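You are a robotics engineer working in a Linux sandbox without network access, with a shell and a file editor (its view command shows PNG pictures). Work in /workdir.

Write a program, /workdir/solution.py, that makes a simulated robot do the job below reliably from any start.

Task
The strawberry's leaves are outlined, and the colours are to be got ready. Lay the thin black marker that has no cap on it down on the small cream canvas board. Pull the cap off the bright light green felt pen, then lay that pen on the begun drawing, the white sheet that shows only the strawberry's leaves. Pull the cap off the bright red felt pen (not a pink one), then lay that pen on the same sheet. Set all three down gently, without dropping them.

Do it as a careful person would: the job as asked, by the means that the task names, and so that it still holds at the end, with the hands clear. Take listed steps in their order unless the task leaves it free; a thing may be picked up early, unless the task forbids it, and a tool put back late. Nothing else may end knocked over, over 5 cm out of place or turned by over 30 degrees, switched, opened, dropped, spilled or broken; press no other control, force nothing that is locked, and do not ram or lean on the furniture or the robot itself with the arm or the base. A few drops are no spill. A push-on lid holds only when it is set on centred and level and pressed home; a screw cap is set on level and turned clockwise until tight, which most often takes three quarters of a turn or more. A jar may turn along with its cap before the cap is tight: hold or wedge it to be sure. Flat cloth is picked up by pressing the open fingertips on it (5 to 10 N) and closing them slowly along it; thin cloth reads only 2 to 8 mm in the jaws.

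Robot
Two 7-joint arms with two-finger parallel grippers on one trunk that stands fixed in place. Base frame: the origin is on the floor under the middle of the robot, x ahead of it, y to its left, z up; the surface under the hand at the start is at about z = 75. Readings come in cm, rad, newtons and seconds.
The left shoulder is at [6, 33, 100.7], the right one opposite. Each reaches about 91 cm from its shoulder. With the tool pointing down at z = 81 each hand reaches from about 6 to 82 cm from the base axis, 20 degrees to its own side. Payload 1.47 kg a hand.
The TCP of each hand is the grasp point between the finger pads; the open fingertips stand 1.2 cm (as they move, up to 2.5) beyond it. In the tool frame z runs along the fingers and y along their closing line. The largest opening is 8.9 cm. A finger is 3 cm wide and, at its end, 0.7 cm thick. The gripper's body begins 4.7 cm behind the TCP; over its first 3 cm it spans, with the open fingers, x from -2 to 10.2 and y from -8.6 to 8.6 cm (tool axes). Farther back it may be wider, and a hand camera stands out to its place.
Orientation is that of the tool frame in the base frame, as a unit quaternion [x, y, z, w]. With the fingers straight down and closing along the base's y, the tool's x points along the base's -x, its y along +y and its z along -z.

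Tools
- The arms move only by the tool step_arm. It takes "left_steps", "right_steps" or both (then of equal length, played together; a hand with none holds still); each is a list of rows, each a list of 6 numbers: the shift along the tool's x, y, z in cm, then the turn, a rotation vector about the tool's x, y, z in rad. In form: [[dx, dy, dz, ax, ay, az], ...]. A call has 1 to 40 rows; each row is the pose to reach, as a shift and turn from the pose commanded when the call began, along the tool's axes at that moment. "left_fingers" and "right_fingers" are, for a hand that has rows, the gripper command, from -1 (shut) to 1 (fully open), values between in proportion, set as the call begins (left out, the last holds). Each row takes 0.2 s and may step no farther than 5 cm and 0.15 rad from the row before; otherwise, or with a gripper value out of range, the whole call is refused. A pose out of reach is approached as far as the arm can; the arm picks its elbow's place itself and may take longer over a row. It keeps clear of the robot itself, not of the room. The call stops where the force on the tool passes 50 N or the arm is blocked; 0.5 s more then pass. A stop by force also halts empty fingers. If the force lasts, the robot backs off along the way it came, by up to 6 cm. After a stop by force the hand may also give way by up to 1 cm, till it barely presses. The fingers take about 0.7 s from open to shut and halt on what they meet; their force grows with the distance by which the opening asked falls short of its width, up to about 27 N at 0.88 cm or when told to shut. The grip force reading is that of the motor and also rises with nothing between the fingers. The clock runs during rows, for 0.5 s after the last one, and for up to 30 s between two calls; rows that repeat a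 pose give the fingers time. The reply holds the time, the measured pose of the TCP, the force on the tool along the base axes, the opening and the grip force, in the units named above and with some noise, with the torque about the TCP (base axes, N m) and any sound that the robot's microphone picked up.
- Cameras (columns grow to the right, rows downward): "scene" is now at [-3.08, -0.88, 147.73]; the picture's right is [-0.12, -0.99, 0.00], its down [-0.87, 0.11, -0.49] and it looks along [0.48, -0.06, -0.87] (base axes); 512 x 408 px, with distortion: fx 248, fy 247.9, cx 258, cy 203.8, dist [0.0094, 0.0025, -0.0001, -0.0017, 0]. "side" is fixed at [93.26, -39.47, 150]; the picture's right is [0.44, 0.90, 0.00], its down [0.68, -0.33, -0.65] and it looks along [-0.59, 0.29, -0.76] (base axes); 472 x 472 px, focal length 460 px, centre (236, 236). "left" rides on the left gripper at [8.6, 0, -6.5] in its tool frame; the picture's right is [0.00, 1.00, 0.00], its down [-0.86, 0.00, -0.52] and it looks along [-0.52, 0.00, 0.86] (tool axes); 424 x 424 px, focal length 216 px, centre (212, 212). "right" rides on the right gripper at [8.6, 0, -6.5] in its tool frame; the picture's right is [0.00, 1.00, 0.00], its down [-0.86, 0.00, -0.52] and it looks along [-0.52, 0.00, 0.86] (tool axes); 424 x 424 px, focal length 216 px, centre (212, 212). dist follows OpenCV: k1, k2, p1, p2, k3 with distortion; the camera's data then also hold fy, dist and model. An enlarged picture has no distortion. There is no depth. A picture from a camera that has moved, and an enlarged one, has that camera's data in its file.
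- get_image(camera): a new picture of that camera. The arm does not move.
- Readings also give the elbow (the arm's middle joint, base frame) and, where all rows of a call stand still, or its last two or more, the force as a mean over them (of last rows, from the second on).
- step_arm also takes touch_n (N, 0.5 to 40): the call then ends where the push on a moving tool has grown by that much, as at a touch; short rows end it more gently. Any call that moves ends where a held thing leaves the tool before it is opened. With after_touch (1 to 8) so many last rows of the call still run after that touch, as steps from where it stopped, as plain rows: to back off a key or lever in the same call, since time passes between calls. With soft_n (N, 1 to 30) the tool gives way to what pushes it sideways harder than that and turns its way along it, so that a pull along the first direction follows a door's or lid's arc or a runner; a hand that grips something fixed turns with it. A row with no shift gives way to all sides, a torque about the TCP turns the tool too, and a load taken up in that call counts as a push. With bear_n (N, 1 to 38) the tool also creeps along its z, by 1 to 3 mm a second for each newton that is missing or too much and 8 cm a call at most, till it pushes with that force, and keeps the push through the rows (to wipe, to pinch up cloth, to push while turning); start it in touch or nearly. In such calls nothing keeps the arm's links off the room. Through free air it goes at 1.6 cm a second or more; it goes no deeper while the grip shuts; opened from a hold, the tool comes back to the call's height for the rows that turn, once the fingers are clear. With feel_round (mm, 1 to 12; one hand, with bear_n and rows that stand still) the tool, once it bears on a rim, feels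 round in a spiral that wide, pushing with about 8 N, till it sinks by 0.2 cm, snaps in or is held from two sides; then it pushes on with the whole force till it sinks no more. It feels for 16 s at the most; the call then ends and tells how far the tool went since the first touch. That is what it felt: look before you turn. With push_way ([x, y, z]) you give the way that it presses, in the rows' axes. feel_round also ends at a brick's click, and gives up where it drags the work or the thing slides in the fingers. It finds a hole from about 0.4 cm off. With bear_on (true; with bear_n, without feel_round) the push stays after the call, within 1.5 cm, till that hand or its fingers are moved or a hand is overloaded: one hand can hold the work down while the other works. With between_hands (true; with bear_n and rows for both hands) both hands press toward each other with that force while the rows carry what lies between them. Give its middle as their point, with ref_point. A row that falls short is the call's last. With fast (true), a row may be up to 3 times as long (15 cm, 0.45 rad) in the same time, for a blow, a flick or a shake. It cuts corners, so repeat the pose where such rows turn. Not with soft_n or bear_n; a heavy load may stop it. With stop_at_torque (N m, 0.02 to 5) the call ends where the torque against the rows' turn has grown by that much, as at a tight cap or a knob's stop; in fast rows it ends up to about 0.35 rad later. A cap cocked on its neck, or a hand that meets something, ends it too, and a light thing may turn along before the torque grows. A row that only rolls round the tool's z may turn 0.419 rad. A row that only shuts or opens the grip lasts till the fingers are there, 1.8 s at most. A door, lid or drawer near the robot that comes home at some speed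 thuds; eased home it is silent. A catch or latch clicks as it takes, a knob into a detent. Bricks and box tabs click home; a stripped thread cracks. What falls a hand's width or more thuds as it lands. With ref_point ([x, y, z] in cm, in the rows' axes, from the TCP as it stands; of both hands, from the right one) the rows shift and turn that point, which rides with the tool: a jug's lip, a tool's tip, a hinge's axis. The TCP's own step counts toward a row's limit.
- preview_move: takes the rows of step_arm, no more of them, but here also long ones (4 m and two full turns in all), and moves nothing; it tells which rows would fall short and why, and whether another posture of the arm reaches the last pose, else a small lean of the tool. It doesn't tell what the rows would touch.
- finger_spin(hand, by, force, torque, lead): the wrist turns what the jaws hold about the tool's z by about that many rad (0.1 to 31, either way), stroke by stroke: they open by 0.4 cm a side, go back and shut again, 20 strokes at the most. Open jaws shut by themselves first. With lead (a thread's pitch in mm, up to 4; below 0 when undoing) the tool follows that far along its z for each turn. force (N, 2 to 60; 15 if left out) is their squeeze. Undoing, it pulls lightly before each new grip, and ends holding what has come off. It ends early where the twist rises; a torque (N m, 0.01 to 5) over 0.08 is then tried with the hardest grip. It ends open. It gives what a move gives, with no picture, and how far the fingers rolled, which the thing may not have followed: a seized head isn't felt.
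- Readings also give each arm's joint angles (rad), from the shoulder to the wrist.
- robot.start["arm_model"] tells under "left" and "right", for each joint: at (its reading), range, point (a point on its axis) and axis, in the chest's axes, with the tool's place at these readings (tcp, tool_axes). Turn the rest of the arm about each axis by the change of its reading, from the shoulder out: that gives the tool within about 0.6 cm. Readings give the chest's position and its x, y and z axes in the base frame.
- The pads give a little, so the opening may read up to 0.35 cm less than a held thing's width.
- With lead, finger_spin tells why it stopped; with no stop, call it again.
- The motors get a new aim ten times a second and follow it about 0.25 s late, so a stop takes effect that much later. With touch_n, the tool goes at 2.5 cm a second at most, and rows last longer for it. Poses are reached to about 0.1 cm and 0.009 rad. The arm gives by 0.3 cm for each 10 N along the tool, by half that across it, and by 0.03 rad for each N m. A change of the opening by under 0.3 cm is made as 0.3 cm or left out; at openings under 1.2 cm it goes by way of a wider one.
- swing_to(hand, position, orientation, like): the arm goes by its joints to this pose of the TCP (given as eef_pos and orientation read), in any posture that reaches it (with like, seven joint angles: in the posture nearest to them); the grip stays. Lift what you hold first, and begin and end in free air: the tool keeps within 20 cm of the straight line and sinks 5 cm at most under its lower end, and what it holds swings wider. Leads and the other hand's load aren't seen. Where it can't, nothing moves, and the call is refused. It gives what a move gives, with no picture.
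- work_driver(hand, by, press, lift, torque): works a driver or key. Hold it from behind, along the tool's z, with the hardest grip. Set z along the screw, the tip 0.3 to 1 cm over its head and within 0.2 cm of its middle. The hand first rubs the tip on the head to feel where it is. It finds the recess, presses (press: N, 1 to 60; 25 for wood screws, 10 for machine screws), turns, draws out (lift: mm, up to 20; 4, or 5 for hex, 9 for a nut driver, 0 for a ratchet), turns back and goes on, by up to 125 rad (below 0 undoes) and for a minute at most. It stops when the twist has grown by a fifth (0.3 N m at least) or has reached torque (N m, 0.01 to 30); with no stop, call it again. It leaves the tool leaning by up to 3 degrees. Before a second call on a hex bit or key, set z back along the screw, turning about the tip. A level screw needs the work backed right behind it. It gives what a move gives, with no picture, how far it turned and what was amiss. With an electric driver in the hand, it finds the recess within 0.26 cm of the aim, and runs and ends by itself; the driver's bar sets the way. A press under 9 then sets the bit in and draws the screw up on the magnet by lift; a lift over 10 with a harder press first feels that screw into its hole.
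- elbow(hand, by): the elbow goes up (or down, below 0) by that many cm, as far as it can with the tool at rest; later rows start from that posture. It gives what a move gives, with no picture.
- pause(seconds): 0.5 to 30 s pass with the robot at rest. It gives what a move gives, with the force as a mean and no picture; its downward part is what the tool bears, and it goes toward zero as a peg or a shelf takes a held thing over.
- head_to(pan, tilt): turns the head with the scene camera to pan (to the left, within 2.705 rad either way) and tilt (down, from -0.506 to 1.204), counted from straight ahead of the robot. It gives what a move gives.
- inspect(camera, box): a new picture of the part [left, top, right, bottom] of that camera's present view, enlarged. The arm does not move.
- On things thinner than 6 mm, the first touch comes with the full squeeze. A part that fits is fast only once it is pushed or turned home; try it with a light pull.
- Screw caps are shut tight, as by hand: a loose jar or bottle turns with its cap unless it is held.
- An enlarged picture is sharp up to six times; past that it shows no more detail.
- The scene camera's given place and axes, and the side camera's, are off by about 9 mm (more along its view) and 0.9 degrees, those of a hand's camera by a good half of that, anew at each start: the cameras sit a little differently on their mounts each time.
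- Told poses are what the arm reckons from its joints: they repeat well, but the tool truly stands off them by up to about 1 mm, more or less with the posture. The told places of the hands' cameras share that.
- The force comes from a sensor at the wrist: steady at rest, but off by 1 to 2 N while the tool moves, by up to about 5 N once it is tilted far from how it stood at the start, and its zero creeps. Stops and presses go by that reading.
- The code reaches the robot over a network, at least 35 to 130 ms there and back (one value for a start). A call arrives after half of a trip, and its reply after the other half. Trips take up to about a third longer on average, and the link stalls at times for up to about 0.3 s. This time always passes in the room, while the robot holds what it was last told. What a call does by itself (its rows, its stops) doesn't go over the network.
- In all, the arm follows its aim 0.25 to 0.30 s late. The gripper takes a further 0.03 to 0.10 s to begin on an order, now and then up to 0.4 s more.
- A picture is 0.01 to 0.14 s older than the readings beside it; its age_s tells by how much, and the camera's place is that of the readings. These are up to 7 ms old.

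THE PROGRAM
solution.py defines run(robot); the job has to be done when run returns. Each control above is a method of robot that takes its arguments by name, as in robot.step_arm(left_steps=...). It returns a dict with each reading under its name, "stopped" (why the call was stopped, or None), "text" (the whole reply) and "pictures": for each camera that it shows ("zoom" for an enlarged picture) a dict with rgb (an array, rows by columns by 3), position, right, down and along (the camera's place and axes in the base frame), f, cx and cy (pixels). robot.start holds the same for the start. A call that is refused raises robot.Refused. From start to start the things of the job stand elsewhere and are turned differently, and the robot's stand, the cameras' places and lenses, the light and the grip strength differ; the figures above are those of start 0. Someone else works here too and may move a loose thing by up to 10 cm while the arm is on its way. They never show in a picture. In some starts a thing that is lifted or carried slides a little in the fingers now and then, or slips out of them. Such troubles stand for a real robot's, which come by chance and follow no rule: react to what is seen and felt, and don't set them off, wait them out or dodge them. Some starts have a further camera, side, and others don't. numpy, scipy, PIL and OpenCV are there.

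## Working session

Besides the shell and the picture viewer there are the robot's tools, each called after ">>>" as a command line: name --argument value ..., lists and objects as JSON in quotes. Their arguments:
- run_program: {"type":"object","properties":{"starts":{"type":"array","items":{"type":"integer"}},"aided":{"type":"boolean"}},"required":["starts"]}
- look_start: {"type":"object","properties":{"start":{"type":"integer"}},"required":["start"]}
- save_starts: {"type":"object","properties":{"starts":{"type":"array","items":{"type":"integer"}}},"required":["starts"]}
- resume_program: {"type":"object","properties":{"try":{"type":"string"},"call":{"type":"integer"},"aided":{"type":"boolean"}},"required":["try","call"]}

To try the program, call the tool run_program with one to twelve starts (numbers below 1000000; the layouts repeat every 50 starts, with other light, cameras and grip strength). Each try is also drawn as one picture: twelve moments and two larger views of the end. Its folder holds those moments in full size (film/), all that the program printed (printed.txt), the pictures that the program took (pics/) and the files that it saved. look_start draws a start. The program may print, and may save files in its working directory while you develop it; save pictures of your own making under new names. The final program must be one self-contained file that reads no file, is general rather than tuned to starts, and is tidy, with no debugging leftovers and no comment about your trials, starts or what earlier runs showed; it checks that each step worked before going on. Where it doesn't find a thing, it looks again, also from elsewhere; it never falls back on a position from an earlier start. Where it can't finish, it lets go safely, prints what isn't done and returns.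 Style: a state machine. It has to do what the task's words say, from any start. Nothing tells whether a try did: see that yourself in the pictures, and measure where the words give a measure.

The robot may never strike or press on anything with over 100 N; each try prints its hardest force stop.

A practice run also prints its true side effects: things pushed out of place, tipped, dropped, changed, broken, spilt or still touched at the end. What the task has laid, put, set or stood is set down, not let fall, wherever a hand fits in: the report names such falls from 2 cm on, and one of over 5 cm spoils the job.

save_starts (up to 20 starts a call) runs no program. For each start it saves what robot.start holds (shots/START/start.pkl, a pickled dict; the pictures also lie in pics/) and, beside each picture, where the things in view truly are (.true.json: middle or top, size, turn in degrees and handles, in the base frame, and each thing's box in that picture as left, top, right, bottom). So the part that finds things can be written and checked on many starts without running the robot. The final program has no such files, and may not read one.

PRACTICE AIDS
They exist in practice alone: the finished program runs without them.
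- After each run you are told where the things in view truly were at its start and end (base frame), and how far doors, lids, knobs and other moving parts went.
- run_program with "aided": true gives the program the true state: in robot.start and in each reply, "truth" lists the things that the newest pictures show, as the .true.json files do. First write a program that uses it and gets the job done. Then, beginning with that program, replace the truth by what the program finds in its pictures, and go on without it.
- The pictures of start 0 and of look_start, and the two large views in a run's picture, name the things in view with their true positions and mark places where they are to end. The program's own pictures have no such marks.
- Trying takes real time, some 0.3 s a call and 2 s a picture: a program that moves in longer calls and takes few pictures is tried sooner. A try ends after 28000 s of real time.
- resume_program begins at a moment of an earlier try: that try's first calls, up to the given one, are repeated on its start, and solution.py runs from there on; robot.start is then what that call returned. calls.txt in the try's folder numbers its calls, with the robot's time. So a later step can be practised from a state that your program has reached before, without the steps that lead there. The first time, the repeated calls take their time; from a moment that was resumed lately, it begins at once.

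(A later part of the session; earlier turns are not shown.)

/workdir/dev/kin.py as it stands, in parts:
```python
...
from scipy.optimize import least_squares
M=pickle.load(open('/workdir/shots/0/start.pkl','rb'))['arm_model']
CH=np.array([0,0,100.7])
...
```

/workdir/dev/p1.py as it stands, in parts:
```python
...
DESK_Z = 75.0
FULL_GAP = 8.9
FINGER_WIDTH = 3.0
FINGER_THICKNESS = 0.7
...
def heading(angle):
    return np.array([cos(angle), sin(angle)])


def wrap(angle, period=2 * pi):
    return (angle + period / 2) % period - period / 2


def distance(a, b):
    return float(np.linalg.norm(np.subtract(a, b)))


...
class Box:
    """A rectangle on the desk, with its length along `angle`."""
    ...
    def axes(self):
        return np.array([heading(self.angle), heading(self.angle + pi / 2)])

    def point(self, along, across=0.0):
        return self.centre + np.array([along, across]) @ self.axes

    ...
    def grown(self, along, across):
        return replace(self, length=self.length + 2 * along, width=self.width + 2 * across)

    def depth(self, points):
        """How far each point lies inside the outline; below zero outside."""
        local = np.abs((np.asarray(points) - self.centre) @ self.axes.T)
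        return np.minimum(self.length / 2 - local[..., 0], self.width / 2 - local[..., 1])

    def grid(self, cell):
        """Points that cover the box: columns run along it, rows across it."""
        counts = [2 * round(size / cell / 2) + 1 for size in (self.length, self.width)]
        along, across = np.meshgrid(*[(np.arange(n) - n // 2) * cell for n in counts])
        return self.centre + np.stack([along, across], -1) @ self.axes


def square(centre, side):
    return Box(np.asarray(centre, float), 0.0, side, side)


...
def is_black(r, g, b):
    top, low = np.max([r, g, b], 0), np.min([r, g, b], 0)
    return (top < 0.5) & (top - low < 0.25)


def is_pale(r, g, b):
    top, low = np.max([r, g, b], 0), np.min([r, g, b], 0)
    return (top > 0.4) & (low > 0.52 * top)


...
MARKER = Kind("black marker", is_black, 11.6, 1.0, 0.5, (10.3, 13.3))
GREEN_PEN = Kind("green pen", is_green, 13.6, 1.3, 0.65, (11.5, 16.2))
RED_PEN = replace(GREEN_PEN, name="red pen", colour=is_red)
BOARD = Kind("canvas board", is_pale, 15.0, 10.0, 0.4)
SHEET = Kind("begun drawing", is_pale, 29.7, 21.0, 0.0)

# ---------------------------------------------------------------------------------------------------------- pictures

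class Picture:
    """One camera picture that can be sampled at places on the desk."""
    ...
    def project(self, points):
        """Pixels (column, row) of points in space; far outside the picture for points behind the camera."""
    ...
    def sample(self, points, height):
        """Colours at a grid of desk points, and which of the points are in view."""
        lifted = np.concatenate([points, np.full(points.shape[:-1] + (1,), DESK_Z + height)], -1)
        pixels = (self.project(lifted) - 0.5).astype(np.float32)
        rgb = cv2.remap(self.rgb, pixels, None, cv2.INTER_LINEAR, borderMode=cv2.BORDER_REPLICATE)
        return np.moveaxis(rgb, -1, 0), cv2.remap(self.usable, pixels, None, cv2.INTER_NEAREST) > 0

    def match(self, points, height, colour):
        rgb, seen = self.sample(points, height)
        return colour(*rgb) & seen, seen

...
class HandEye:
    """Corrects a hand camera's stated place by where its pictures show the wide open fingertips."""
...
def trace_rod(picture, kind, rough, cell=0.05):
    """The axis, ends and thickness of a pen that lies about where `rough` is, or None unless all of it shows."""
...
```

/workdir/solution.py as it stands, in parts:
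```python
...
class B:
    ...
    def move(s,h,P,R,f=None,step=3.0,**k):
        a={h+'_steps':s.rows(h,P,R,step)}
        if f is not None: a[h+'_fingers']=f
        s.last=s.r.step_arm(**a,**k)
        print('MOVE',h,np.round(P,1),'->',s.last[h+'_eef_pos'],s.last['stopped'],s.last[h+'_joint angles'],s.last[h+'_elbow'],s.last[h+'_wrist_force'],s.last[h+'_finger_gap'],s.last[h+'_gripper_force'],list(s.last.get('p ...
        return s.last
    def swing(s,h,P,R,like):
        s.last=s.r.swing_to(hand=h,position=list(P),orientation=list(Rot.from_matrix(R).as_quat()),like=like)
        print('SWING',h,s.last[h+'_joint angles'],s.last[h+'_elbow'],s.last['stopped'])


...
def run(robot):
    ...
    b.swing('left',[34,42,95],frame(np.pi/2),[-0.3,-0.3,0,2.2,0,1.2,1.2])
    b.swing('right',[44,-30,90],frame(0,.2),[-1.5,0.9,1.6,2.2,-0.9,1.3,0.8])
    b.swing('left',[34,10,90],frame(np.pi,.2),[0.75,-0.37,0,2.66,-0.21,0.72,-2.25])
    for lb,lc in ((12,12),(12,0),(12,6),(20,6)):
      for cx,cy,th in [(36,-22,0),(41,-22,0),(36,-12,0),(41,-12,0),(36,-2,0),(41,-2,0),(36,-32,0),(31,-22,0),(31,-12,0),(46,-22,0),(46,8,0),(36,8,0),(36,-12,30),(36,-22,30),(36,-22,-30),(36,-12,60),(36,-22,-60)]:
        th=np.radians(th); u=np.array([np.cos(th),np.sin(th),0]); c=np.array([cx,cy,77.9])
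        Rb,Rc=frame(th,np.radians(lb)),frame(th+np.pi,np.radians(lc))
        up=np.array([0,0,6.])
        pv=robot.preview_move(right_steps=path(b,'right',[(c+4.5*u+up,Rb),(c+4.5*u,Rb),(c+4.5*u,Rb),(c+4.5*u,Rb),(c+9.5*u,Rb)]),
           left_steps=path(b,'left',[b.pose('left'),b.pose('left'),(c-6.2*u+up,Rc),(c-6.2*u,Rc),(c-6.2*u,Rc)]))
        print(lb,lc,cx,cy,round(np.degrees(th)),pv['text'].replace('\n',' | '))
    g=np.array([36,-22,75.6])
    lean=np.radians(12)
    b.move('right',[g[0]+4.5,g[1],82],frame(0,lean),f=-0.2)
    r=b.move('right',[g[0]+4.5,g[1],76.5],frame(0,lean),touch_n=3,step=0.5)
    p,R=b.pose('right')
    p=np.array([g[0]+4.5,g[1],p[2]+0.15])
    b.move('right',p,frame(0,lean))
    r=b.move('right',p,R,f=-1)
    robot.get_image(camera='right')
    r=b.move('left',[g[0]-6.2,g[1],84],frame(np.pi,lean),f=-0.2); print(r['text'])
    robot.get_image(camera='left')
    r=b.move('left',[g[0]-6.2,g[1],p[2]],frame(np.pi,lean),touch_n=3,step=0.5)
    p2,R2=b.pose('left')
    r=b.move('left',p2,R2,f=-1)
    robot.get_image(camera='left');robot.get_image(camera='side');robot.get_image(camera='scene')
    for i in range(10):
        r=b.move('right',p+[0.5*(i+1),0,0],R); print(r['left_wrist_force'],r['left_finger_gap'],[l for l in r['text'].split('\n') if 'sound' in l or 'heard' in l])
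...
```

```bash
cd /workdir/dev && cat > p2.py <<'E'


def is_capped(picture, kind, rod):
    """A capped pen is blunt at both ends; a bare one is shorter and runs out in a thin nose."""
    ends = [Box(end, rod.angle, 0.6, 2.0) for end in rod.grown(-0.7, 0).ends()]
    widths = [picture.match(end.grid(0.05), kind.height, kind.colour)[0].any(1).sum() * 0.05 for end in ends]
    return rod.length > 13.6 and min(widths) > 0.62 * max(widths)


def ink_extent(picture, sheet, cell=0.08):
    """The size of the line drawing on a sheet, leaving out things that lie on it; zero for a blank sheet."""
    rgb, seen = picture.sample(sheet.grown(-1.2, -1.2).grid(cell), 0.0)
    grey = rgb.mean(0)
    paper = ndimage.grey_closing(grey, size=round(2.2 / cell))
    solid = ndimage.binary_opening(is_black(*rgb) | ~is_pale(*rgb) | ~seen, np.ones((5, 5)))
    ink = (grey < 0.8 * paper) & ~ndimage.binary_dilation(solid, iterations=round(1.4 / cell))
    if ink.sum() * cell ** 2 < 0.5:
        return 0.0
    return float(np.ptp(np.percentile(np.argwhere(ink), [3, 97], axis=0), axis=0).max() * cell)


def share(picture, box, *colours):
    """The part of the box's visible area that has one of the colours."""
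    rgb, seen = picture.sample(box.grid(0.15), 0.0)
    return float((np.any([colour(*rgb) for colour in colours], 0) & seen).sum() / max(seen.sum(), 1))


# ------------------------------------------------------------------------------------------------------------- arms

class Setback(Exception):
    """A step did not come out as it should."""


@dataclass(frozen=True)
class Pose:
    """A hand pose by its fingertips: their place, the height of their lowest corner over the desk, the direction of
    the camera's side of the hand, and how far the wrist leans to that side."""
    place: np.ndarray
    height: float
    yaw: float
    lean: float = 0.0

    TIP = 2.45

    @classmethod
    def of(cls, tcp, tool):
        lean = -np.arcsin(tool[2, 0])
        tip = tcp + cls.TIP * tool[:, 2]
        return cls(tip[:2], tip[2] - DESK_Z - FINGER_WIDTH / 2 * abs(sin(lean)), atan2(tool[1, 0], tool[0, 0]), lean)

    @property
    def tool(self):
        level, down = np.append(heading(self.yaw), 0.0), np.array([0.0, 0.0, -1.0])
        return np.column_stack([level * cos(self.lean) + down * sin(self.lean), np.cross(down, level),
                                down * cos(self.lean) - level * sin(self.lean)])

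    @property
    def tcp(self):
        tip_z = DESK_Z + self.height + FINGER_WIDTH / 2 * abs(sin(self.lean))
        return np.append(self.place, tip_z) - self.TIP * self.tool[:, 2]

    def at(self, height):
        return replace(self, height=height)

    def moved(self, shift):
        return replace(self, place=self.place + shift)


class Link:
    """The robot, with its newest readings."""

    def __init__(self, robot):
        self.robot = robot
        self.readings = dict(robot.start)

    def call(self, control, **arguments):
        try:
            reply = getattr(self.robot, control)(**arguments)
        except self.robot.Refused as refusal:
            raise Setback(f"{control} was refused: {refusal}") from refusal
        self.readings.update(reply)
        return reply


class Arm:
    """One arm with its gripper and camera."""
    REST_JOINTS = [-2.55, 0.9, 2.04, 2.35, -0.8, 1.38, 0.67]
    REST_HEIGHT = 17.0
    WRIST_BEHIND_TCP = 24.7

    def __init__(self, link, name):
        self.link, self.name = link, name
        self.side = 1 if name == "left" else -1
        shoulder = np.add(link.readings["arm_model"][name]["point"][1], link.readings["chest position"])
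        self.shoulder, self.shoulder_z = shoulder[:2], shoulder[2]
        self.rest = self.polar(37.0, self.side * pi / 4, self.REST_HEIGHT)
        self.aim = self.measured
        self.shut = False
        self.eye = HandEye()
        if name in link.readings["pictures"]:
            self.eye.picture(link.readings["pictures"][name], *self.measured, self.gap)

    @property
    def measured(self):
        readings = self.link.readings
        return (np.array(readings[f"{self.name}_eef_pos"], float),
                Rotation.from_quat(readings[f"{self.name}_orientation"]).as_matrix())

    @property
    def pose(self):
        return Pose.of(*self.aim)

    @property
    def gap(self):
        return self.link.readings[f"{self.name}_finger_gap"]

    def holds(self, kind):
        return self.shut and kind.width - 0.4 < self.gap < kind.width + 0.45

    def look(self):
        data = self.link.call("get_image", camera=self.name)["pictures"][self.name]
        return self.eye.picture(data, *self.measured, self.gap)

    # Reach

    def polar(self, radius, bearing, height, twist=0.0, lean=0.0):
        return Pose(self.shoulder + radius * heading(bearing), height, bearing + twist, lean)

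    def bearing(self, place):
        return atan2(*(place - self.shoulder)[::-1])

    def twist(self, pose):
        """How far the hand is rolled from having its camera on the side away from the shoulder."""
        return wrap(pose.yaw - self.bearing(pose.place))

    def over(self, box, height, lean=0.0):
        """The pose over the box's middle, along it, that rolls the wrist least."""
        bearing = self.bearing(box.centre)
        return Pose(box.centre, height, bearing + wrap(box.angle - bearing, pi), lean)

    def reaches(self, pose):
        wrist = pose.tcp - self.WRIST_BEHIND_TCP * pose.tool[:, 2]
        return (25.0 < distance(wrist[:2], self.shoulder) and 25.0 < distance(pose.place, self.shoulder)
                and distance(wrist, [*self.shoulder, self.shoulder_z]) < 69.5 and abs(self.twist(pose)) < radians(150))

    def arc(self, start, end, parts):
        """Poses on the way round the shoulder, on which the wrist never rolls through its stop."""
        first, last = (np.array([distance(pose.place, self.shoulder), self.bearing(pose.place), pose.height,
                                 self.twist(pose), pose.lean]) for pose in (start, end))
        return [self.polar(*(first + part * (last - first))) for part in parts]

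    def rows(self, poses):
        tcp, tool = self.aim
        return [[*(tool.T @ (pose.tcp - tcp)), *Rotation.from_matrix(tool.T @ pose.tool).as_rotvec()] for pose in poses]

    # Motion

    def _step(self, poses, **options):
        """Play the poses as rows, and tell whether the call ran to its end."""
        reply = self.link.call("step_arm", **{f"{self.name}_steps": self.rows(poses)}, **options)
        tcp, tool = self.measured
        goal = poses[-1]
        turned = Rotation.from_matrix(tool.T @ goal.tool).magnitude() > 0.02
        arrived = not reply["stopped"] and distance(tcp, goal.tcp) < 0.2
        self.aim = (goal.tcp if arrived else tcp, tool if turned else goal.tool)
        return not reply["stopped"]

    def travel(self, goal, step=3.5):
        """Move through free air, starting and ending softly."""
        probes = self.arc(self.pose, goal, np.linspace(0, 1, 21))
        count = 20 * max(max(distance(a.tcp, b.tcp) / step, Rotation.from_matrix(a.tool.T @ b.tool).magnitude() / 0.1)
                         for a, b in zip(probes, probes[1:]))
        legs = max(1, ceil(count / 26))
        for leg in range(legs, 0, -1):
            times = np.linspace(0, 1, max(2, ceil(count / legs)) + 1)[1:]
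            poses = self.arc(self.pose, goal, (times - 0.35 * np.sin(2 * pi * times) / (2 * pi)) / leg)
            if not self._step(poses) or distance(self.measured[0], poses[-1].tcp) > 0.8:
                raise Setback(f"the {self.name} hand did not get to {np.round(goal.place)}")

    def feel(self, goal, force, step=0.2):
        """Creep straight toward the goal, and tell whether something pushed back on the way."""
        start = self.pose
        count = max(1, ceil(distance(start.tcp, goal.tcp) / step))
        parts = np.linspace(0, 1, min(count, 40) + 1)[1:]
        return not self._step([replace(goal, place=start.place + part * (goal.place - start.place),
                                       height=start.height + part * (goal.height - start.height)) for part in parts],
                              touch_n=force)

    def land(self, level):
        """Come down until the fingers, or what they hold, touch at about this level; tell the height reached."""
        if self.pose.height > level + 2.2:
            self.travel(self.pose.at(level + 2.0), step=2.0)
        for _ in range(2):
            self.feel(self.pose.at(level - 0.8), force=3.0)
            if self.pose.height < level + 0.3:
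                break
        return self.pose.height

    def rise(self, height):
        if self.pose.height < height - 0.3:
            self.travel(self.pose.at(height), step=1.2 if self.shut else 2.5)

    def fingers(self, gap):
        """Open to the gap, or shut on what is there for a gap of zero."""
        self.shut = gap == 0
        self._step([self.pose], **{f"{self.name}_fingers": min(1.0, 2 * gap / FULL_GAP - 1)})

    def go_to_rest(self):
        """Open the hand and take it to its own side, elbow out, clear of the head camera's view and the other arm."""
        if self.pose.height < 8.0:
            self.rise(9.0)
        if self.gap < FULL_GAP - 0.15:
            self.fingers(FULL_GAP)
        if distance(self.pose.tcp, self.rest.tcp) > 1.0:
            if abs(self.twist(self.pose)) < radians(150):
                self.travel(self.rest)
            else:
                self._draw_back()
        joints = self.link.readings[f"{self.name}_joint angles"]
        if np.abs(np.subtract(joints, self.REST_JOINTS)).max() > 0.4 or distance(self.pose.tcp, self.rest.tcp) > 1.0:
            self.link.call("swing_to", hand=self.name, position=list(self.rest.tcp), like=self.REST_JOINTS,
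                           orientation=list(Rotation.from_matrix(self.rest.tool).as_quat()))
            self.aim = self.measured

    def _draw_back(self):
        """Come nearer to the shoulder without rolling the wrist, so that a swing starts far from the room."""
        pose = self.pose
        radius = min(distance(pose.place, self.shoulder), 46.0)
        goal = self.polar(radius, self.bearing(pose.place), max(pose.height, self.REST_HEIGHT), self.twist(pose))
        count = ceil(distance(pose.tcp, goal.tcp) / 3.5)
        if count > 1:
            self._step(self.arc(pose, goal, np.linspace(0, 1, count + 1)[1:]))


class Head:
    """The scene camera, turned to the desk."""

    def __init__(self, link):
        self.link = link
        link.call("head_to", pan=0.0, tilt=0.95)
        self.wide = None

    def overview(self):
        self.wide = Picture(self.link.call("get_image", camera="scene")["pictures"]["scene"])
        return self.wide

    def close_up(self, area):
        """An enlarged picture that takes in the area."""
        corners = [[*area.point(a * area.length / 2, b * area.width / 2), DESK_Z] for a in (-1, 1) for b in (-1, 1)]
        pixels = self.wide.project(corners)
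        size = np.array(self.wide.rgb.shape[1::-1], float)
        half = size / 2 * np.clip((np.ptp(pixels, axis=0) / size).max(), 1 / 6, 1)
        middle = np.clip((pixels.min(0) + pixels.max(0)) / 2, half, size - half)
        box = [int(v) for v in (*(middle - half), *(middle + half))]
        return Picture(self.link.call("inspect", camera="scene", box=box)["pictures"]["zoom"])


# ----------------------------------------------------------------------------------------------------------- the job

LOOK_HEIGHT = 9.0
CARRY_HEIGHT = 3.0
TIP_CLEARANCE = 0.2
END_GRIP = 1.5
END_LEAN = radians(12)
PULL_LENGTH = 5.5
PULL_FORCE = 32.0
MAX_ROUNDS = 9
MIDDLE = Box(np.array([51.0, -3.0]), 0.0, 54.0, 52.0)


class State(Enum):
    SURVEY = auto()
    UNCAP = auto()
    PICK_UP = auto()
    CARRY = auto()
    SET_DOWN = auto()
    RECOVER = auto()
    FINISHED = auto()


@dataclass
class Chore:
    """One of the three things, where it is to lie, and how far it has come."""
    thing: Kind
    support: Kind
    capped: bool
    done: bool = False
    rounds: int = 0
    needs_room: bool = False
    awkward: int = 0


@dataclass
class Haul:
    """A planned carry: by which arm, leaning how far, to where, and onto what (None for the bare desk)."""
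    arm: Arm
    lean: float
    goal: Box
    support: Kind
    level: float = 0.0


class Job:
    """The state machine. Every step ends in SURVEY, which looks at the desk and picks the first chore left undone."""

    def __init__(self, robot):
        self.link = Link(robot)
        self.arms = [Arm(self.link, "right"), Arm(self.link, "left")]
        self.head = Head(self.link)
        self.chores = [Chore(MARKER, BOARD, capped=False), Chore(GREEN_PEN, SHEET, capped=True),
                       Chore(RED_PEN, SHEET, capped=True)]
        self.places = {}
        self.pictures = {}
        self.chore = None
        self.haul = None

    def run(self):
        steps = {State.SURVEY: self.survey, State.UNCAP: self.uncap, State.PICK_UP: self.pick_up,
                 State.CARRY: self.carry, State.SET_DOWN: self.set_down, State.RECOVER: self.recover}
        state, setbacks = State.SURVEY, 0
        while state is not State.FINISHED:
            try:
                state = steps[state]()
            except Setback as setback:
                print(f"{state.name}: {setback}")
                setbacks += 1
                state = State.RECOVER if setbacks < len(self.chores) * MAX_ROUNDS else State.FINISHED
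        self.recover()
        for chore in self.chores:
            if chore.capped:
                print(f"Not done: the cap is still on the {chore.thing.name}.")
            if not chore.done:
                print(f"Not done: the {chore.thing.name} is not seen to lie on the {chore.support.name}.")
        if all(chore.done for chore in self.chores):
            print("Done: the marker lies on the board and both uncapped pens lie on the drawing.")

    # States

    def survey(self):
        for arm in self.arms:
            arm.go_to_rest()
        self.head.overview()
        middle = self.head.close_up(MIDDLE)
        for chore in self.chores:
            found = all(self.locate(kind, middle) for kind in (chore.support, chore.thing))
            chore.done = found and not chore.capped and self.lies_on_support(chore)
            if chore.done or chore.rounds >= MAX_ROUNDS:
                continue
            chore.rounds += 1 if found else MAX_ROUNDS // 2
            self.chore = chore
            if not found:
                return State.SURVEY
            return State.UNCAP if chore.capped and not chore.needs_room else State.PICK_UP
        return State.FINISHED

    def uncap(self):
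        chore, kind = self.chore, self.chore.thing
        grips = self.plan_pull(self.places[kind])
        if grips is None:
            chore.needs_room = True
            return State.PICK_UP
        (puller, pull_pose), (holder, _) = grips
        rod, picture = self.home_in(puller, kind, replace(pull_pose, place=self.places[kind].centre, lean=0.0))
        if is_capped(picture, kind, rod):
            rod = replace(rod, angle=puller.pose.yaw + wrap(rod.angle - puller.pose.yaw, pi))
            self.take_ends(puller, holder, kind, rod, picture)
            self.pull_apart(puller, holder, kind)
            rod, picture = self.home_in(puller, kind, self.pose_over_barrel(puller, rod))
        if is_capped(picture, kind, rod):
            raise Setback(f"the cap is still on the {kind.name}")
        chore.capped = False
        return State.SURVEY

    def pick_up(self):
        kind = self.chore.thing
        self.haul = haul = self.plan_haul(self.chore)
        arm = haul.arm
        rod, picture = self.home_in(arm, kind, arm.over(self.places[kind], LOOK_HEIGHT, haul.lean))
        grip = Pose(rod.centre, LOOK_HEIGHT, arm.pose.yaw + wrap(rod.angle - arm.pose.yaw, pi), haul.lean)
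        floor = self.floor_level(rod.centre)
        self.grasp(arm, kind, grip, picture, floor)
        haul.level = arm.pose.height - floor
        arm.rise(CARRY_HEIGHT)
        self.check_hold(arm, kind)
        return State.CARRY

    def carry(self):
        haul, kind = self.haul, self.chore.thing
        arm = haul.arm
        for _ in range(5):
            goal = arm.over(haul.goal, CARRY_HEIGHT, haul.lean)
            if not arm.reaches(goal):
                break
            self.travel_holding(arm, kind, goal)
            better = self.check_goal(haul, arm.look())
            if better is None:
                self.travel_holding(arm, kind, arm.polar(34.0, arm.side * 0.2, CARRY_HEIGHT, lean=haul.lean))
                haul.goal = self.find_goal_again(haul)
            elif distance(better.centre, haul.goal.centre) < 2.5:
                haul.goal = better
                self.travel_holding(arm, kind, arm.over(better, CARRY_HEIGHT, haul.lean))
                return State.SET_DOWN
            else:
                haul.goal = better
        haul.goal, haul.support = self.free_spot([arm], haul.lean, self.head.wide), None
        self.travel_holding(arm, kind, arm.over(haul.goal, CARRY_HEIGHT, haul.lean))
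        return State.SET_DOWN

    def set_down(self):
        haul, kind = self.haul, self.chore.thing
        level = haul.level + (haul.support.height if haul.support else 0.0)
        haul.arm.land(level)
        self.check_hold(haul.arm, kind)
        self.release(haul.arm)
        self.places[kind] = haul.goal
        self.chore.needs_room = False
        return State.SURVEY

    def recover(self):
        """Put down whatever a hand still holds, let go, and take both hands away."""
        for arm in self.arms:
            try:
                if arm.shut:
                    if arm.gap > 0.4 and arm.pose.height > 0.5:
                        arm.land(TIP_CLEARANCE)
                    self.release(arm)
            except Setback as setback:
                print(f"RECOVER: {setback}")
        for arm in sorted(self.arms, key=lambda arm: arm.pose.place[0]):
            try:
                arm.go_to_rest()
            except Setback as setback:
                print(f"RECOVER: {setback}")
        return State.SURVEY

    # Finding

    def locate(self, kind, middle):
        """Find the thing anew, in ever more pictures; tell whether it was found."""
        for picture, area in self.views(kind, middle):
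            if kind is SHEET:
                box = self.find_drawing(picture, area)
            elif kind is BOARD:
                box = next(iter(find_flats(picture, kind, area)), None)
            else:
                box = find_rod(picture, kind, area)
            if box is not None:
                self.places[kind], self.pictures[kind] = box, picture
                return True
        print(f"The {kind.name} is not to be seen.")
        return False

    def views(self, kind, middle):
        """Pictures to search, each with its area: from the head first, then from above with each hand."""
        yield middle, MIDDLE.grown(3, 12)
        if kind in self.places:
            area = square(self.places[kind].centre, 36.0)
            yield self.head.close_up(area), area
        for side in (1, -1):
            area = Box(np.array([50.0, 36.0 * side]), 0.0, 60.0, 56.0)
            yield self.head.close_up(area), area
        for arm in self.arms:
            for radius, bearing in ((44, -0.75), (58, -0.3), (42, 0.0), (48, 0.5)):
                arm.travel(arm.polar(radius, arm.side * bearing, 20.0, lean=radians(-20)))
                picture, area = arm.look(), square(arm.pose.place, 44.0)
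                arm.go_to_rest()
                yield picture, area

    def find_drawing(self, picture, area):
        """The sheet with only a small drawing on it; once it is known, the sheet that still lies about there."""
        sheets = find_flats(picture, SHEET, area)
        for sheet in sheets:
            if SHEET in self.places and distance(sheet.centre, self.places[SHEET].centre) < 12:
                return sheet
        for sheet in sheets:
            if 2.0 < ink_extent(self.head.close_up(sheet.grown(2, 2)), sheet) < 10.0:
                return sheet
        return None

    def lies_on_support(self, chore):
        rod, support = self.places[chore.thing], self.places[chore.support]
        picture = self.pictures[chore.thing]
        if support.depth(rod.centre) < -2:
            return False
        if picture is not self.pictures[chore.support]:
            support = next(iter(find_flats(picture, chore.support, square(support.centre, 8.0), 0.4)), support)
        overhang = 0.0 if chore.rounds < 4 else 1.5
        return bool(support.depth(rod.ends()).min() > 0.3 - overhang)

    def home_in(self, arm, kind, pose):
        """Hover over the thing until a picture taken from right there shows it; give it and that picture."""
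        pose = pose.at(LOOK_HEIGHT)
        for _ in range(5):
            arm.travel(pose)
            picture = arm.look()
            rod = find_rod(picture, kind, square(pose.place, 26.0))
            if rod is None:
                if pose.height > LOOK_HEIGHT:
                    break
                pose = pose.at(2 * LOOK_HEIGHT)
                continue
            self.places[kind] = rod
            turn = wrap(rod.angle - pose.yaw, pi)
            if pose.height == LOOK_HEIGHT and distance(rod.centre, pose.place) < 3.5 and abs(turn) < 0.3:
                return rod, picture
            pose = Pose(rod.centre, LOOK_HEIGHT, pose.yaw + turn, pose.lean)
            if not arm.reaches(pose):
                break
        raise Setback(f"the {kind.name} is no longer where it was seen")

    def floor_level(self, place):
        on_board = BOARD in self.places and self.places[BOARD].depth(place) > 0
        return BOARD.height if on_board else 0.0

    # Planning

    def plan_pull(self, rod):
        """Which hand pulls at which end while the other holds: a pair of (arm, pose), or None where two won't fit."""
        choices = []
        for angle in (rod.angle, rod.angle + pi):
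            far, near = end_poses(replace(rod, angle=angle))
            path = Box(far.place + heading(angle) * (END_GRIP + 1 + PULL_LENGTH / 2), angle, PULL_LENGTH + 1, 3.5)
            board = self.places.get(BOARD)
            if (share(self.pictures[self.chore.thing], path, is_desk, is_pale) < 0.9
                    or board is not None and board.depth(path.grid(0.5)).max() > -0.3):
                continue
            pulled = far.moved(heading(angle) * PULL_LENGTH)
            for puller, holder in (self.arms, self.arms[::-1]):
                if puller.reaches(far) and puller.reaches(pulled) and holder.reaches(near):
                    twist = max(abs(puller.twist(far)), abs(holder.twist(near)))
                    choices.append((twist - 0.2 * cos(angle), puller, holder, far, pulled, near))
        for _, puller, holder, far, pulled, near in sorted(choices, key=lambda choice: choice[0]):
            parts = np.linspace(0, 1, 8)[1:]
            first = puller.arc(puller.pose, far.at(LOOK_HEIGHT), parts) + [far] * 9 + [pulled]
            second = [holder.pose] * 8 + holder.arc(holder.pose, near.at(LOOK_HEIGHT), parts) + [near] * 2
            reply = self.link.call("preview_move", **{f"{puller.name}_steps": puller.rows(first),
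                                                      f"{holder.name}_steps": holder.rows(second)})
            if "fall short" not in reply["text"]:
                return (puller, far), (holder, near)
        return None

    def plan_haul(self, chore):
        """One arm takes the thing to its support if it can; else to a free spot from which the work can go on."""
        rod, picture = self.places[chore.thing], self.pictures[chore.thing]
        arms = sorted(self.arms, key=lambda arm: distance(arm.shoulder, rod.centre))
        takers = [(arm, lean) for lean in np.radians([0, -12, -24]) for arm in arms
                  if arm.reaches(arm.over(rod, LOOK_HEIGHT, lean))]
        if not takers:
            raise Setback(f"the {chore.thing.name} lies out of reach")
        goals = [] if chore.needs_room else self.goals(chore.support)
        direct = [Haul(arm, lean, goal, chore.support) for arm, lean in takers for goal in goals
                  if arm.reaches(arm.over(goal, CARRY_HEIGHT, lean))]
        if direct and (direct[0].lean > radians(-20) or direct[0].lean == takers[0][1] or len({a for a, _ in takers}) > 1):
            return direct[0]
        arm, lean = takers[0]
        return Haul(arm, lean, self.free_spot(self.arms, lean, picture), None)

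    def goals(self, support):
        """Where a thing may lie on the support, best first: along its middle, clear of what lies there already."""
        box = self.places[support]
        if support is BOARD:
            return [box]
        away = np.sign(box.axes[1] @ box.centre)
        slots = [Box(box.point(along, away * across), box.angle, 14.0, 1.3)
                 for along in (0, -4, 4) for across in (2.5, -3, 0, -6, 6)]
        return [slot for slot in slots if share(self.pictures[support], slot.grown(0.5, 2.2), is_pale) > 0.96]

    def free_spot(self, arms, lean, picture):
        """A place on the bare desk, near its middle, where a pen can lie within reach of the arms."""
        spots = [Box(np.array([x, y]), angle, 15.0, 1.3) for x in np.arange(32.0, 53.0, 2.0)
                 for y in np.arange(-36.0, 37.0, 3.0) for angle in (pi / 2, 0.0)]
        for spot in sorted(spots, key=lambda spot: distance(spot.centre, (42, 0))):
            if (all(arm.reaches(arm.over(spot, LOOK_HEIGHT, lean)) for arm in arms)
                    and share(picture, spot.grown(2.0, 2.8), is_desk) > 0.985):
                return spot
        raise Setback("there is no free spot on the desk")

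    def check_goal(self, haul, picture):
        """The goal as the carrying hand's camera shows it, or None if the support isn't under the hand."""
        if haul.support is BOARD:
            return next(iter(find_flats(picture, BOARD, square(haul.goal.centre, 22.0), least_seen=0.3)), None)
        colour = is_pale if haul.support else is_desk
        sides = [Box(haul.goal.point(3.5, across), haul.goal.angle, 7.0, 1.5) for across in (-2.2, 2.2)]
        return haul.goal if all(share(picture, side, colour) > 0.8 for side in sides) else None

    def find_goal_again(self, haul):
        self.head.overview()
        if haul.support is None:
            return self.free_spot(self.arms, haul.lean, self.head.close_up(MIDDLE))
        area = square(haul.goal.centre, 26.0)
        picture = self.head.close_up(area.grown(12, 12))
        for box in find_flats(picture, haul.support, area)[:1]:
            self.places[haul.support], self.pictures[haul.support] = box, picture
        return next(iter(self.goals(haul.support)), haul.goal)

    # Handling

    def grasp(self, arm, kind, pose, picture, floor):
        """Straddle the thing, feel for the surface under it, and shut the fingers just above that."""
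        gaps = (kind.width + 2.3, kind.width + 1.5, kind.width + 0.8)
        arm.fingers(next((gap for gap in gaps if all(
            share(picture, Box(pose.place + side * (gap + FINGER_THICKNESS) / 2 * heading(pose.yaw + pi / 2), pose.yaw,
                               FINGER_WIDTH + 0.4, FINGER_THICKNESS + 0.3), is_desk, is_pale) > 0.85
            for side in (-1, 1))), gaps[-1]))
        arm.travel(pose.at(floor + 2.2), step=2.0)
        if arm.land(floor) > floor + 0.6:
            raise Setback(f"the {arm.name} fingers came down on something beside the {kind.name}")
        arm.travel(pose.at(max(arm.pose.height, floor - 0.2) + TIP_CLEARANCE))
        arm.fingers(0)
        self.check_hold(arm, kind)

    def take_ends(self, puller, holder, kind, rod, picture):
        """The puller grips the end that the rod points to; the holder then finds and grips the other end."""
        far, near = end_poses(rod)
        floor = self.floor_level(rod.centre)
        self.grasp(puller, kind, far, picture, floor)
        holder.travel(near.at(LOOK_HEIGHT))
        picture = holder.look()
        rest = trace_rod(picture, kind, rod)
        along, across = rod.axes @ (rest.ends()[0] - rod.ends()[0]) if rest else (np.inf, np.inf)
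        if abs(along) > 2.0 or abs(across) > 0.9:
            raise Setback(f"the free end of the {kind.name} is not where it should be")
        self.grasp(holder, kind, near.moved(along / 2 * heading(rod.angle)), picture, floor)

    def pull_apart(self, puller, holder, kind):
        """Draw one end straight away from the other, then let go of both where they lie."""
        stuck = puller.feel(puller.pose.moved(PULL_LENGTH * heading(puller.pose.yaw)), PULL_FORCE, step=0.25)
        for arm in (holder, puller):
            self.release(arm)
        holder.go_to_rest()
        puller.fingers(FULL_GAP)
        if stuck:
            raise Setback(f"the cap of the {kind.name} did not come off")

    @staticmethod
    def pose_over_barrel(arm, rod):
        return Pose(rod.point(PULL_LENGTH), LOOK_HEIGHT, arm.pose.yaw)

    def travel_holding(self, arm, kind, goal):
        try:
            arm.travel(goal, step=2.5)
        finally:
            self.check_hold(arm, kind)

    def check_hold(self, arm, kind):
        if not arm.holds(kind):
            self.places[kind] = replace(self.places[kind], centre=arm.pose.place)
            raise Setback(f"the {kind.name} is not in the {arm.name} hand")

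    @staticmethod
    def release(arm):
        arm.fingers(arm.gap + 1.3)
        arm.rise(LOOK_HEIGHT)


def end_poses(rod):
    """Back-to-back grips on the two ends of a pen, the wrists leaning apart; first the end that the rod points to."""
    reach = rod.length / 2 - END_GRIP
    return (Pose(rod.point(reach), TIP_CLEARANCE, rod.angle, END_LEAN),
            Pose(rod.point(-reach), TIP_CLEARANCE, rod.angle + pi, END_LEAN))


def run(robot):
    Job(robot).run()
E
cat > dbg.py <<'E'


# ---- development harness
import pickle, time
_pics = []
_call = Link.call
def _logged(self, control, **a):
    r = _call(self, control, **a)
    if control in ("step_arm", "swing_to"):
        for h in ("left", "right"):
            if h + "_steps" in a or a.get("hand") == h:
                extra = [l for l in r["text"].split("\n") if not l.startswith(("time_s", "left_", "right_", "chest", "head pan")) and "joints allow" not in l]
                p = Pose.of(np.array(r[h+"_eef_pos"]), Rotation.from_quat(r[h+"_orientation"]).as_matrix())
                print(f"  {r['time_s']:6.1f} {control[:5]} {h[0]} n{len(a.get(h+'_steps',[]))} ({p.place[0]:.2f},{p.place[1]:.2f}) h{p.height:.2f} y{np.degrees(p.yaw):.0f} l{np.degrees(p.lean):.0f} gap {r[h+'_finger_gap']} F{r[h+'_wrist_force']} q{np.round(r[h+'_joint angles'],1).tolist()}", [e[:110] for e in extra] or "")
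    elif control == "preview_move":
        print("  preview", r["text"][:200])
    return r
Link.call = _logged
def _fmt(b):
    return None if b is None else f"({b.centre[0]:.2f},{b.centre[1]:.2f}) a{np.degrees(wrap(b.angle,pi)):.1f} L{b.length:.2f} w{b.width:.2f}"
_init = Picture.__init__
def _pinit(self, data):
    _init(self, data); self.n = len(_pics); _pics.append(self)
Picture.__init__ = _pinit
_fr, _ff, _ic, _ie = find_rod, find_flats, is_capped, ink_extent
def find_rod(p, k, a):
    r = _fr(p, k, a); print(f"  pic{p.n} rod", k.name, _fmt(r)); return r
def find_flats(p, k, a, *x, **y):
    r = _ff(p, k, a, *x, **y); print(f"  pic{p.n} flats", k.name, [_fmt(b) for b in r]); return r
def is_capped(p, k, r):
    v = _ic(p, k, r); print("  capped", v); return v
def ink_extent(p, s):
    v = _ie(p, s); print(f"  pic{p.n} ink", round(v, 1)); return v
def _wrap_state(name):
    f = getattr(Job, name)
    def g(self):
        print("==", name, self.chore.thing.name if self.chore else "")
        return f(self)
    setattr(Job, name, g)
for _n in ("survey", "uncap", "pick_up", "carry", "set_down", "recover"):
    _wrap_state(_n)
def run(robot):
    job = Job(robot)
    try:
        job.run()
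    finally:
        print("eye", [np.round(a.eye.offset, 2).tolist() for a in job.arms])
        pickle.dump([dict(data=p.data, position=p.position, usable=p.usable) for p in _pics], open("views.pkl", "wb"))
E
cat > build.sh <<'E'
#!/bin/bash
cd /workdir/dev; cat p1.py p2.py > src.py
if [ "$1" = clean ]; then cp src.py ../solution.py; else cat src.py dbg.py $1 > ../solution.py; fi
python3 -m pyflakes src.py 2>/dev/null; python3 -c "import ast;ast.parse(open('/workdir/solution.py').read())"
E
chmod +x build.sh; ./build.sh
```

```text
(no output)
```

>>> run_program --starts '[2]'

```text
start 2: the program ran to its end; ended at 881 s after 490 calls; force stops 0; side effects: drawing was pushed out of place; picture: runs/005_start2/film.png
truly, at the start (base frame, cm): fine marker middle [65.4, -17.6, 75.5], turned 142.0 degrees; canvas board middle [37.0, 19.1, 75.2], turned 107.0 degrees; lime felt pen middle [36.0, -12.0, 75.6], turned -90.0 degrees; begun strawberry drawing middle [62.1, -12.6, 75.0], its own corners [[52.0, 2.5, 75.0], [51.2, -27.2, 75.0], [72.2, -27.7, 75.0], [73.0, 2.0, 75.0]], 100% lying open; felt pen middle [36.0, -22.0, 75.6], turned -90.0 degrees; felt pen cap middle [30.3, -22.0, 75.6], turned -90.0 degrees; lime felt pen cap middle [30.3, -12.0, 75.6], turned -90.0 degrees; felt pen cap middle [56.8, 4.7, 75.6], turned -3.0 degrees; felt pen middle [57.1, 10.5, 75.6], turned -3.0 degrees; forest felt pen cap middle [60.8, 4.6, 75.6], turned -4.0 degrees; sky felt pen cap middle [62.2, 4.8, 75.6], turned -4.0 degrees; forest felt pen middle [61.2, 10.3, 75.6], turned -4.0 degrees; navy felt pen cap middle [63.5, 4.7, 75.6], turned 86.0 degrees; sky felt pen middle [62.6, 10.5, 75.6], turned -4.0 degrees; navy felt pen middle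 [64.0, 10.5, 75.6], turned 86.0 degrees; felt pen cap middle [65.1, 4.7, 75.6], turned -4.0 degrees
truly, at the end (base frame, cm): fine marker middle [44.1, -0.3, 75.5], turned 6.0 degrees; canvas board middle [36.6, 20.6, 75.2], turned 105.0 degrees; lime felt pen middle [44.5, 6.1, 75.7], turned -171.0 degrees; begun strawberry drawing middle [67.2, -12.6, 75.0], its own corners [[56.9, 2.3, 75.0], [56.5, -27.4, 75.0], [77.5, -27.6, 75.0], [77.9, 2.1, 75.0]], 100% lying open; felt pen middle [56.0, -13.9, 75.7], turned -3.0 degrees; strawberry colouring page middle [58.5, -52.5, 75.0], its own corners [[47.5, -38.0, 75.0], [48.5, -67.7, 75.0], [69.5, -67.0, 75.0], [68.5, -37.3, 75.0]], 100% lying open; pencil sketch of cherries middle [58.5, 48.5, 75.0], its own corners [[47.5, 55.1, 75.0], [48.5, 40.4, 75.0], [69.5, 41.8, 75.0], [68.5, 56.6, 75.0]], 100% lying open; ruler middle [64.0, 63.5, 75.1], turned -2.0 degrees; dot-to-dot sheet middle [58.0, 30.0, 75.0], its own corners [[47.9, 37.9, 75.0], [47.1, 23.2, 75.0], [68.1, 22.0, 75.0], [68.9, 36.8, 75.0]], 100% lying open; paint dish middle [66.5, -80.0, 77.3], turned -90.0 degrees
 0.9, 0.5] 
   836.6 step_ r n10 (32.19,-59.16) h16.83 y-45 l0 gap 8.89 F[-0.7, 0.3, -0.6] q[-2.7, 0.7, 2.1, 2.4, -0.6, 1.2, 0.5] 
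  pic108 rod red pen None
   838.6 step_ r n5 (48.20,-56.03) h19.89 y-29 l-20 gap 8.89 F[-0.7, -0.1, -0.5] q[-2.4, 0.6, 2.0, 2.3, -0.8, 0.8, 0.5] 
   840.4 step_ r n5 (32.19,-59.16) h16.83 y-45 l0 gap 8.89 F[-0.9, 0.0, -0.7] q[-2.7, 0.7, 2.1, 2.4, -0.7, 1.2, 0.6] 
  pic109 rod red pen None
   845.0 step_ l n19 (38.30,2.99) h19.90 y-43 l-20 gap 8.89 F[0.4, -0.9, 0.1] q[-1.4, 0.6, 2.2, 2.4, -0.7, 0.8, 0.5] 
   849.7 step_ l n19 (32.18,59.20) h16.96 y45 l-0 gap 8.89 F[-0.3, -0.8, 0.6] q[-2.5, 0.9, 2.0, 2.4, -0.8, 1.4, 0.7] 
  pic110 rod red pen None
   854.3 step_ l n19 (61.49,15.85) h19.95 y-17 l-20 gap 8.89 F[0.7, -0.7, -0.6] q[-1.0, 0.6, 1.5, 1.9, -0.9, 0.9, 0.6] 
   859.0 step_ l n19 (32.19,59.11) h16.95 y45 l-0 gap 8.89 F[0.1, -0.7, 0.2] q[-2.6, 0.9, 2.0, 2.4, -0.8, 1.4, 0.7] 
  pic111 rod red pen None
   861.8 step_ l n10 (48.08,32.96) h19.96 y0 l-20 gap 8.89 F[0.6, -0.5, -0.6] q[-2.0, 0.8, 2.2, 2.5, -0.9, 1.0, 0.7] 
   864.8 step_ l n10 (32.18,59.19) h16.96 y45 l-0 gap 8.89 F[0.5, -0.7, 0.4] q[-2.5, 0.9, 2.0, 2.4, -0.8, 1.4, 0.7] 
  pic112 rod red pen None
   866.6 step_ l n5 (48.18,55.97) h20.00 y29 l-20 gap 8.89 F[0.0, -0.2, -1.1] q[-2.2, 0.8, 1.9, 2.3, -1.0, 1.0, 0.7] 
   868.5 step_ l n5 (32.15,59.17) h16.91 y45 l-0 gap 8.89 F[-0.4, -0.8, 0.3] q[-2.6, 0.9, 2.0, 2.4, -0.8, 1.4, 0.7] 
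  pic113 rod red pen None
The red pen is not to be seen.
== survey red pen
  pic115 flats canvas board ['(34.65,19.15) a-76.0 L15.00 w10.00']
  pic115 rod black marker (41.83,-1.56) a-84.8 L11.97 w1.10
  pic115 flats begun drawing ['(64.48,-13.98) a89.0 L29.70 w21.00']
  pic115 rod green pen (42.26,4.82) a-81.3 L13.28 w1.45
  pic115 flats begun drawing ['(64.48,-13.98) a89.0 L29.70 w21.00']
  pic115 rod red pen None
  pic116 rod red pen None
  pic117 rod red pen None
  pic118 rod red pen None
   876.5 step_ r n19 (38.24,-3.12) h20.15 y43 l-20 gap 8.89 F[-0.8, -0.3, -0.5] q[-1.7, 0.5, 2.5, 2.5, -0.5, 0.7, 0.3] 
   881.1 step_ r n19 (32.11,-59.02) h16.63 y-45 l0 gap 8.89 F[-1.1, 0.1, -0.3] q[-2.7, 0.7, 2.1, 2.4, -0.7, 1.2, 0.5] 
  pic119 rod red pen (55.93,-13.45) a87.2 L12.93 w1.20
  pic119 flats begun drawing ['(67.05,-12.19) a-90.0 L29.70 w21.00']
== recover red pen
Not done: the black marker is not seen to lie on the canvas board.
Not done: the green pen is not seen to lie on the begun drawing.
eye [[0.22, 0.21, 0.32], [0.29, 0.09, 0.49]]
```

```bash
cd /workdir/runs/005_start2; wc -l printed.txt; grep -v "step_\|swing" printed.txt | cut -c1-170 | head -120
```

```text
600 printed.txt
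== survey 
  pic3 flats canvas board ['(77.00,-23.13) a-90.0 L15.00 w10.00', '(34.97,17.71) a-74.0 L15.00 w10.00']
  pic3 rod black marker (62.17,-19.17) a52.2 L11.49 w1.20
== pick_up black marker
  pic4 rod black marker (65.37,-17.81) a52.4 L11.85 w1.00
== carry black marker
== set_down black marker
== survey black marker
  pic7 flats canvas board ['(77.00,-23.13) a-90.0 L15.00 w10.00', '(34.97,17.71) a-74.0 L15.00 w10.00']
  pic7 rod black marker (39.69,-1.29) a89.7 L11.67 w1.10
== pick_up black marker
  pic8 rod black marker (41.92,0.01) a-89.5 L11.65 w0.95
== carry black marker
== set_down black marker
== survey black marker
  pic11 flats canvas board ['(77.00,-23.13) a-90.0 L15.00 w10.00', '(34.97,17.71) a-74.0 L15.00 w10.00']
  pic11 rod black marker (41.73,-1.27) a89.7 L11.62 w1.10
== pick_up black marker
  pic12 rod black marker (43.99,0.08) a-89.6 L11.65 w0.95
== carry black marker
== set_down black marker
== survey black marker
  pic15 flats canvas board ['(77.00,-23.13) a-90.0 L15.00 w10.00', '(34.97,17.71) a-74.0 L15.00 w10.00']
  pic15 rod black marker (35.97,-1.29) a89.8 L11.67 w1.05
== pick_up black marker
  pic16 rod black marker (38.07,-0.07) a-89.6 L11.65 w0.95
== carry black marker
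== set_down black marker
== survey black marker
  pic19 flats canvas board ['(77.00,-23.13) a-90.0 L15.00 w10.00', '(34.97,17.71) a-74.0 L15.00 w10.00']
  pic19 rod black marker (39.83,-1.22) a89.5 L11.67 w1.05
== pick_up black marker
  pic20 rod black marker (42.08,0.08) a-89.8 L11.70 w0.95
== carry black marker
== set_down black marker
== survey black marker
  pic23 flats canvas board ['(77.00,-23.13) a-90.0 L15.00 w10.00', '(34.97,17.71) a-74.0 L15.00 w10.00']
  pic23 rod black marker (43.67,1.59) a89.8 L11.57 w1.15
== pick_up black marker
  pic24 rod black marker (46.07,2.65) a-90.0 L11.17 w0.95
== carry black marker
== set_down black marker
== survey black marker
  pic27 flats canvas board ['(77.00,-23.13) a-90.0 L15.00 w10.00', '(34.97,17.71) a-74.0 L15.00 w10.00']
  pic27 rod black marker (37.85,-1.00) a89.6 L11.67 w1.10
== pick_up black marker
  pic28 rod black marker (39.99,0.30) a-89.7 L11.66 w0.95
== carry black marker
== set_down black marker
== survey black marker
  pic31 flats canvas board ['(77.00,-23.13) a-90.0 L15.00 w10.00', '(34.97,17.71) a-74.0 L15.00 w10.00']
  pic31 rod black marker (41.80,-1.42) a90.0 L11.67 w1.10
== pick_up black marker
  pic32 rod black marker (44.06,-0.09) a-89.2 L11.69 w0.95
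== carry black marker
== set_down black marker
== survey black marker
  pic35 flats canvas board ['(77.00,-23.13) a-90.0 L15.00 w10.00', '(34.97,17.71) a-74.0 L15.00 w10.00']
  pic35 rod black marker (35.92,-1.17) a89.5 L11.67 w1.05
== pick_up black marker
  pic36 rod black marker (38.05,0.08) a-89.9 L11.69 w0.95
== carry black marker
== set_down black marker
== survey black marker
  pic39 flats canvas board ['(77.00,-23.13) a-90.0 L15.00 w10.00', '(34.97,17.71) a-74.0 L15.00 w10.00']
  pic39 rod black marker (39.76,-1.24) a89.5 L11.67 w1.05
  pic39 flats begun drawing ['(59.13,-13.79) a88.0 L29.70 w21.00']
  pic40 ink 8.0
  pic39 rod green pen (33.53,-13.02) a-0.7 L14.16 w1.25
== uncap green pen
  preview left hand would fall short: row 14, 15, 16, 17 (row 14: the arm would meet the robot's body; short by 1.7 cm and 0.733 rad; another posture of the arm reaches t
  preview right hand would fall short: row 14, 15, 16 (row 14: the arm would meet the other arm; short by 6.2 cm and 5.061 rad; another posture of the arm reaches the las
  preview left hand would fall short: row 6, 7, 8, 9, 10, 11, 12, 13, 14, 15, 16, 17 (row 6: the arm would meet the robot's body; short by 1.7 cm and 0.733 rad; another p
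== pick_up green pen
  pic41 rod green pen (35.60,-12.01) a0.2 L14.43 w1.25
== carry green pen
== set_down green pen
== survey green pen
  pic58 flats canvas board ['(77.00,-23.13) a-90.0 L15.00 w10.00', '(34.97,17.71) a-74.0 L15.00 w10.00']
  pic58 rod black marker None
  pic59 rod black marker (57.89,6.45) a87.4 L11.20 w0.75
  pic58 flats begun drawing ['(59.13,-13.79) a88.0 L29.70 w21.00']
  pic58 rod green pen (40.51,-1.24) a89.6 L14.67 w1.45
== uncap green pen
  preview left hand would fall short: row 13, 14, 15, 16, 17 (row 13: the arm would meet the other arm; short by 0.6 cm and 0.017 rad; another posture of the arm reaches 
  preview left hand would fall short: row 17 (row 17: the arm would meet the other arm; short by 5.5 cm and 0.0 rad; another posture of the arm reaches the last pose)
right hand would fall short: row 13, 14, 15
  preview every row is in reach
  pic60 rod green pen (42.05,-0.45) a89.6 L15.31 w1.35
  capped True
  pic62 rod green pen (42.09,5.57) a89.2 L14.61 w1.30
  capped True
UNCAP: the cap is still on the green pen
== recover green pen
== survey green pen
  pic64 flats canvas board ['(77.00,-23.13) a-90.0 L15.00 w10.00', '(34.78,17.99) a-74.0 L15.00 w10.00']
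  pic64 rod black marker None
  pic65 rod black marker (39.81,-1.34) a-89.6 L11.57 w1.15
  pic64 flats begun drawing ['(59.13,-13.79) a88.0 L29.70 w21.00']
  pic64 rod green pen (40.50,4.79) a-87.0 L13.38 w1.50
== uncap green pen
  preview left hand would fall short: row 13, 14, 15, 16, 17 (row 13: the arm would meet the other arm; short by 4.6 cm and 0.14 rad; another posture of the arm reaches t
right hand would fall shor
  preview every row is in reach
  pic66 rod green pen (42.15,5.43) a89.9 L14.77 w1.30
  capped True
UNCAP: the free end of the green pen is not where it should be
== recover green pen
== survey green pen
  pic69 flats canvas board ['(77.00,-23.13) a-90.0 L15.00 w10.00', '(34.78,17.99) a-74.0 L15.00 w10.00']
  pic69 rod black marker None
  pic70 rod black marker (39.84,-1.42) a-89.1 L11.47 w1.15
  pic69 flats begun drawing ['(59.13,-13.79) a88.0 L29.70 w21.00']
  pic69 rod green pen (40.46,4.74) a-86.5 L13.43 w1.45
== uncap green pen
  preview left hand would fall short: row 13, 14, 15, 16, 17 (row 13: the arm would meet the other arm; short by 4.2 cm and 0.14 rad; another posture of the arm reaches t
right hand would fall shor
  preview every row is in reach
  pic71 rod green pen (42.15,5.46) a-89.6 L14.67 w1.35
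  capped True
```

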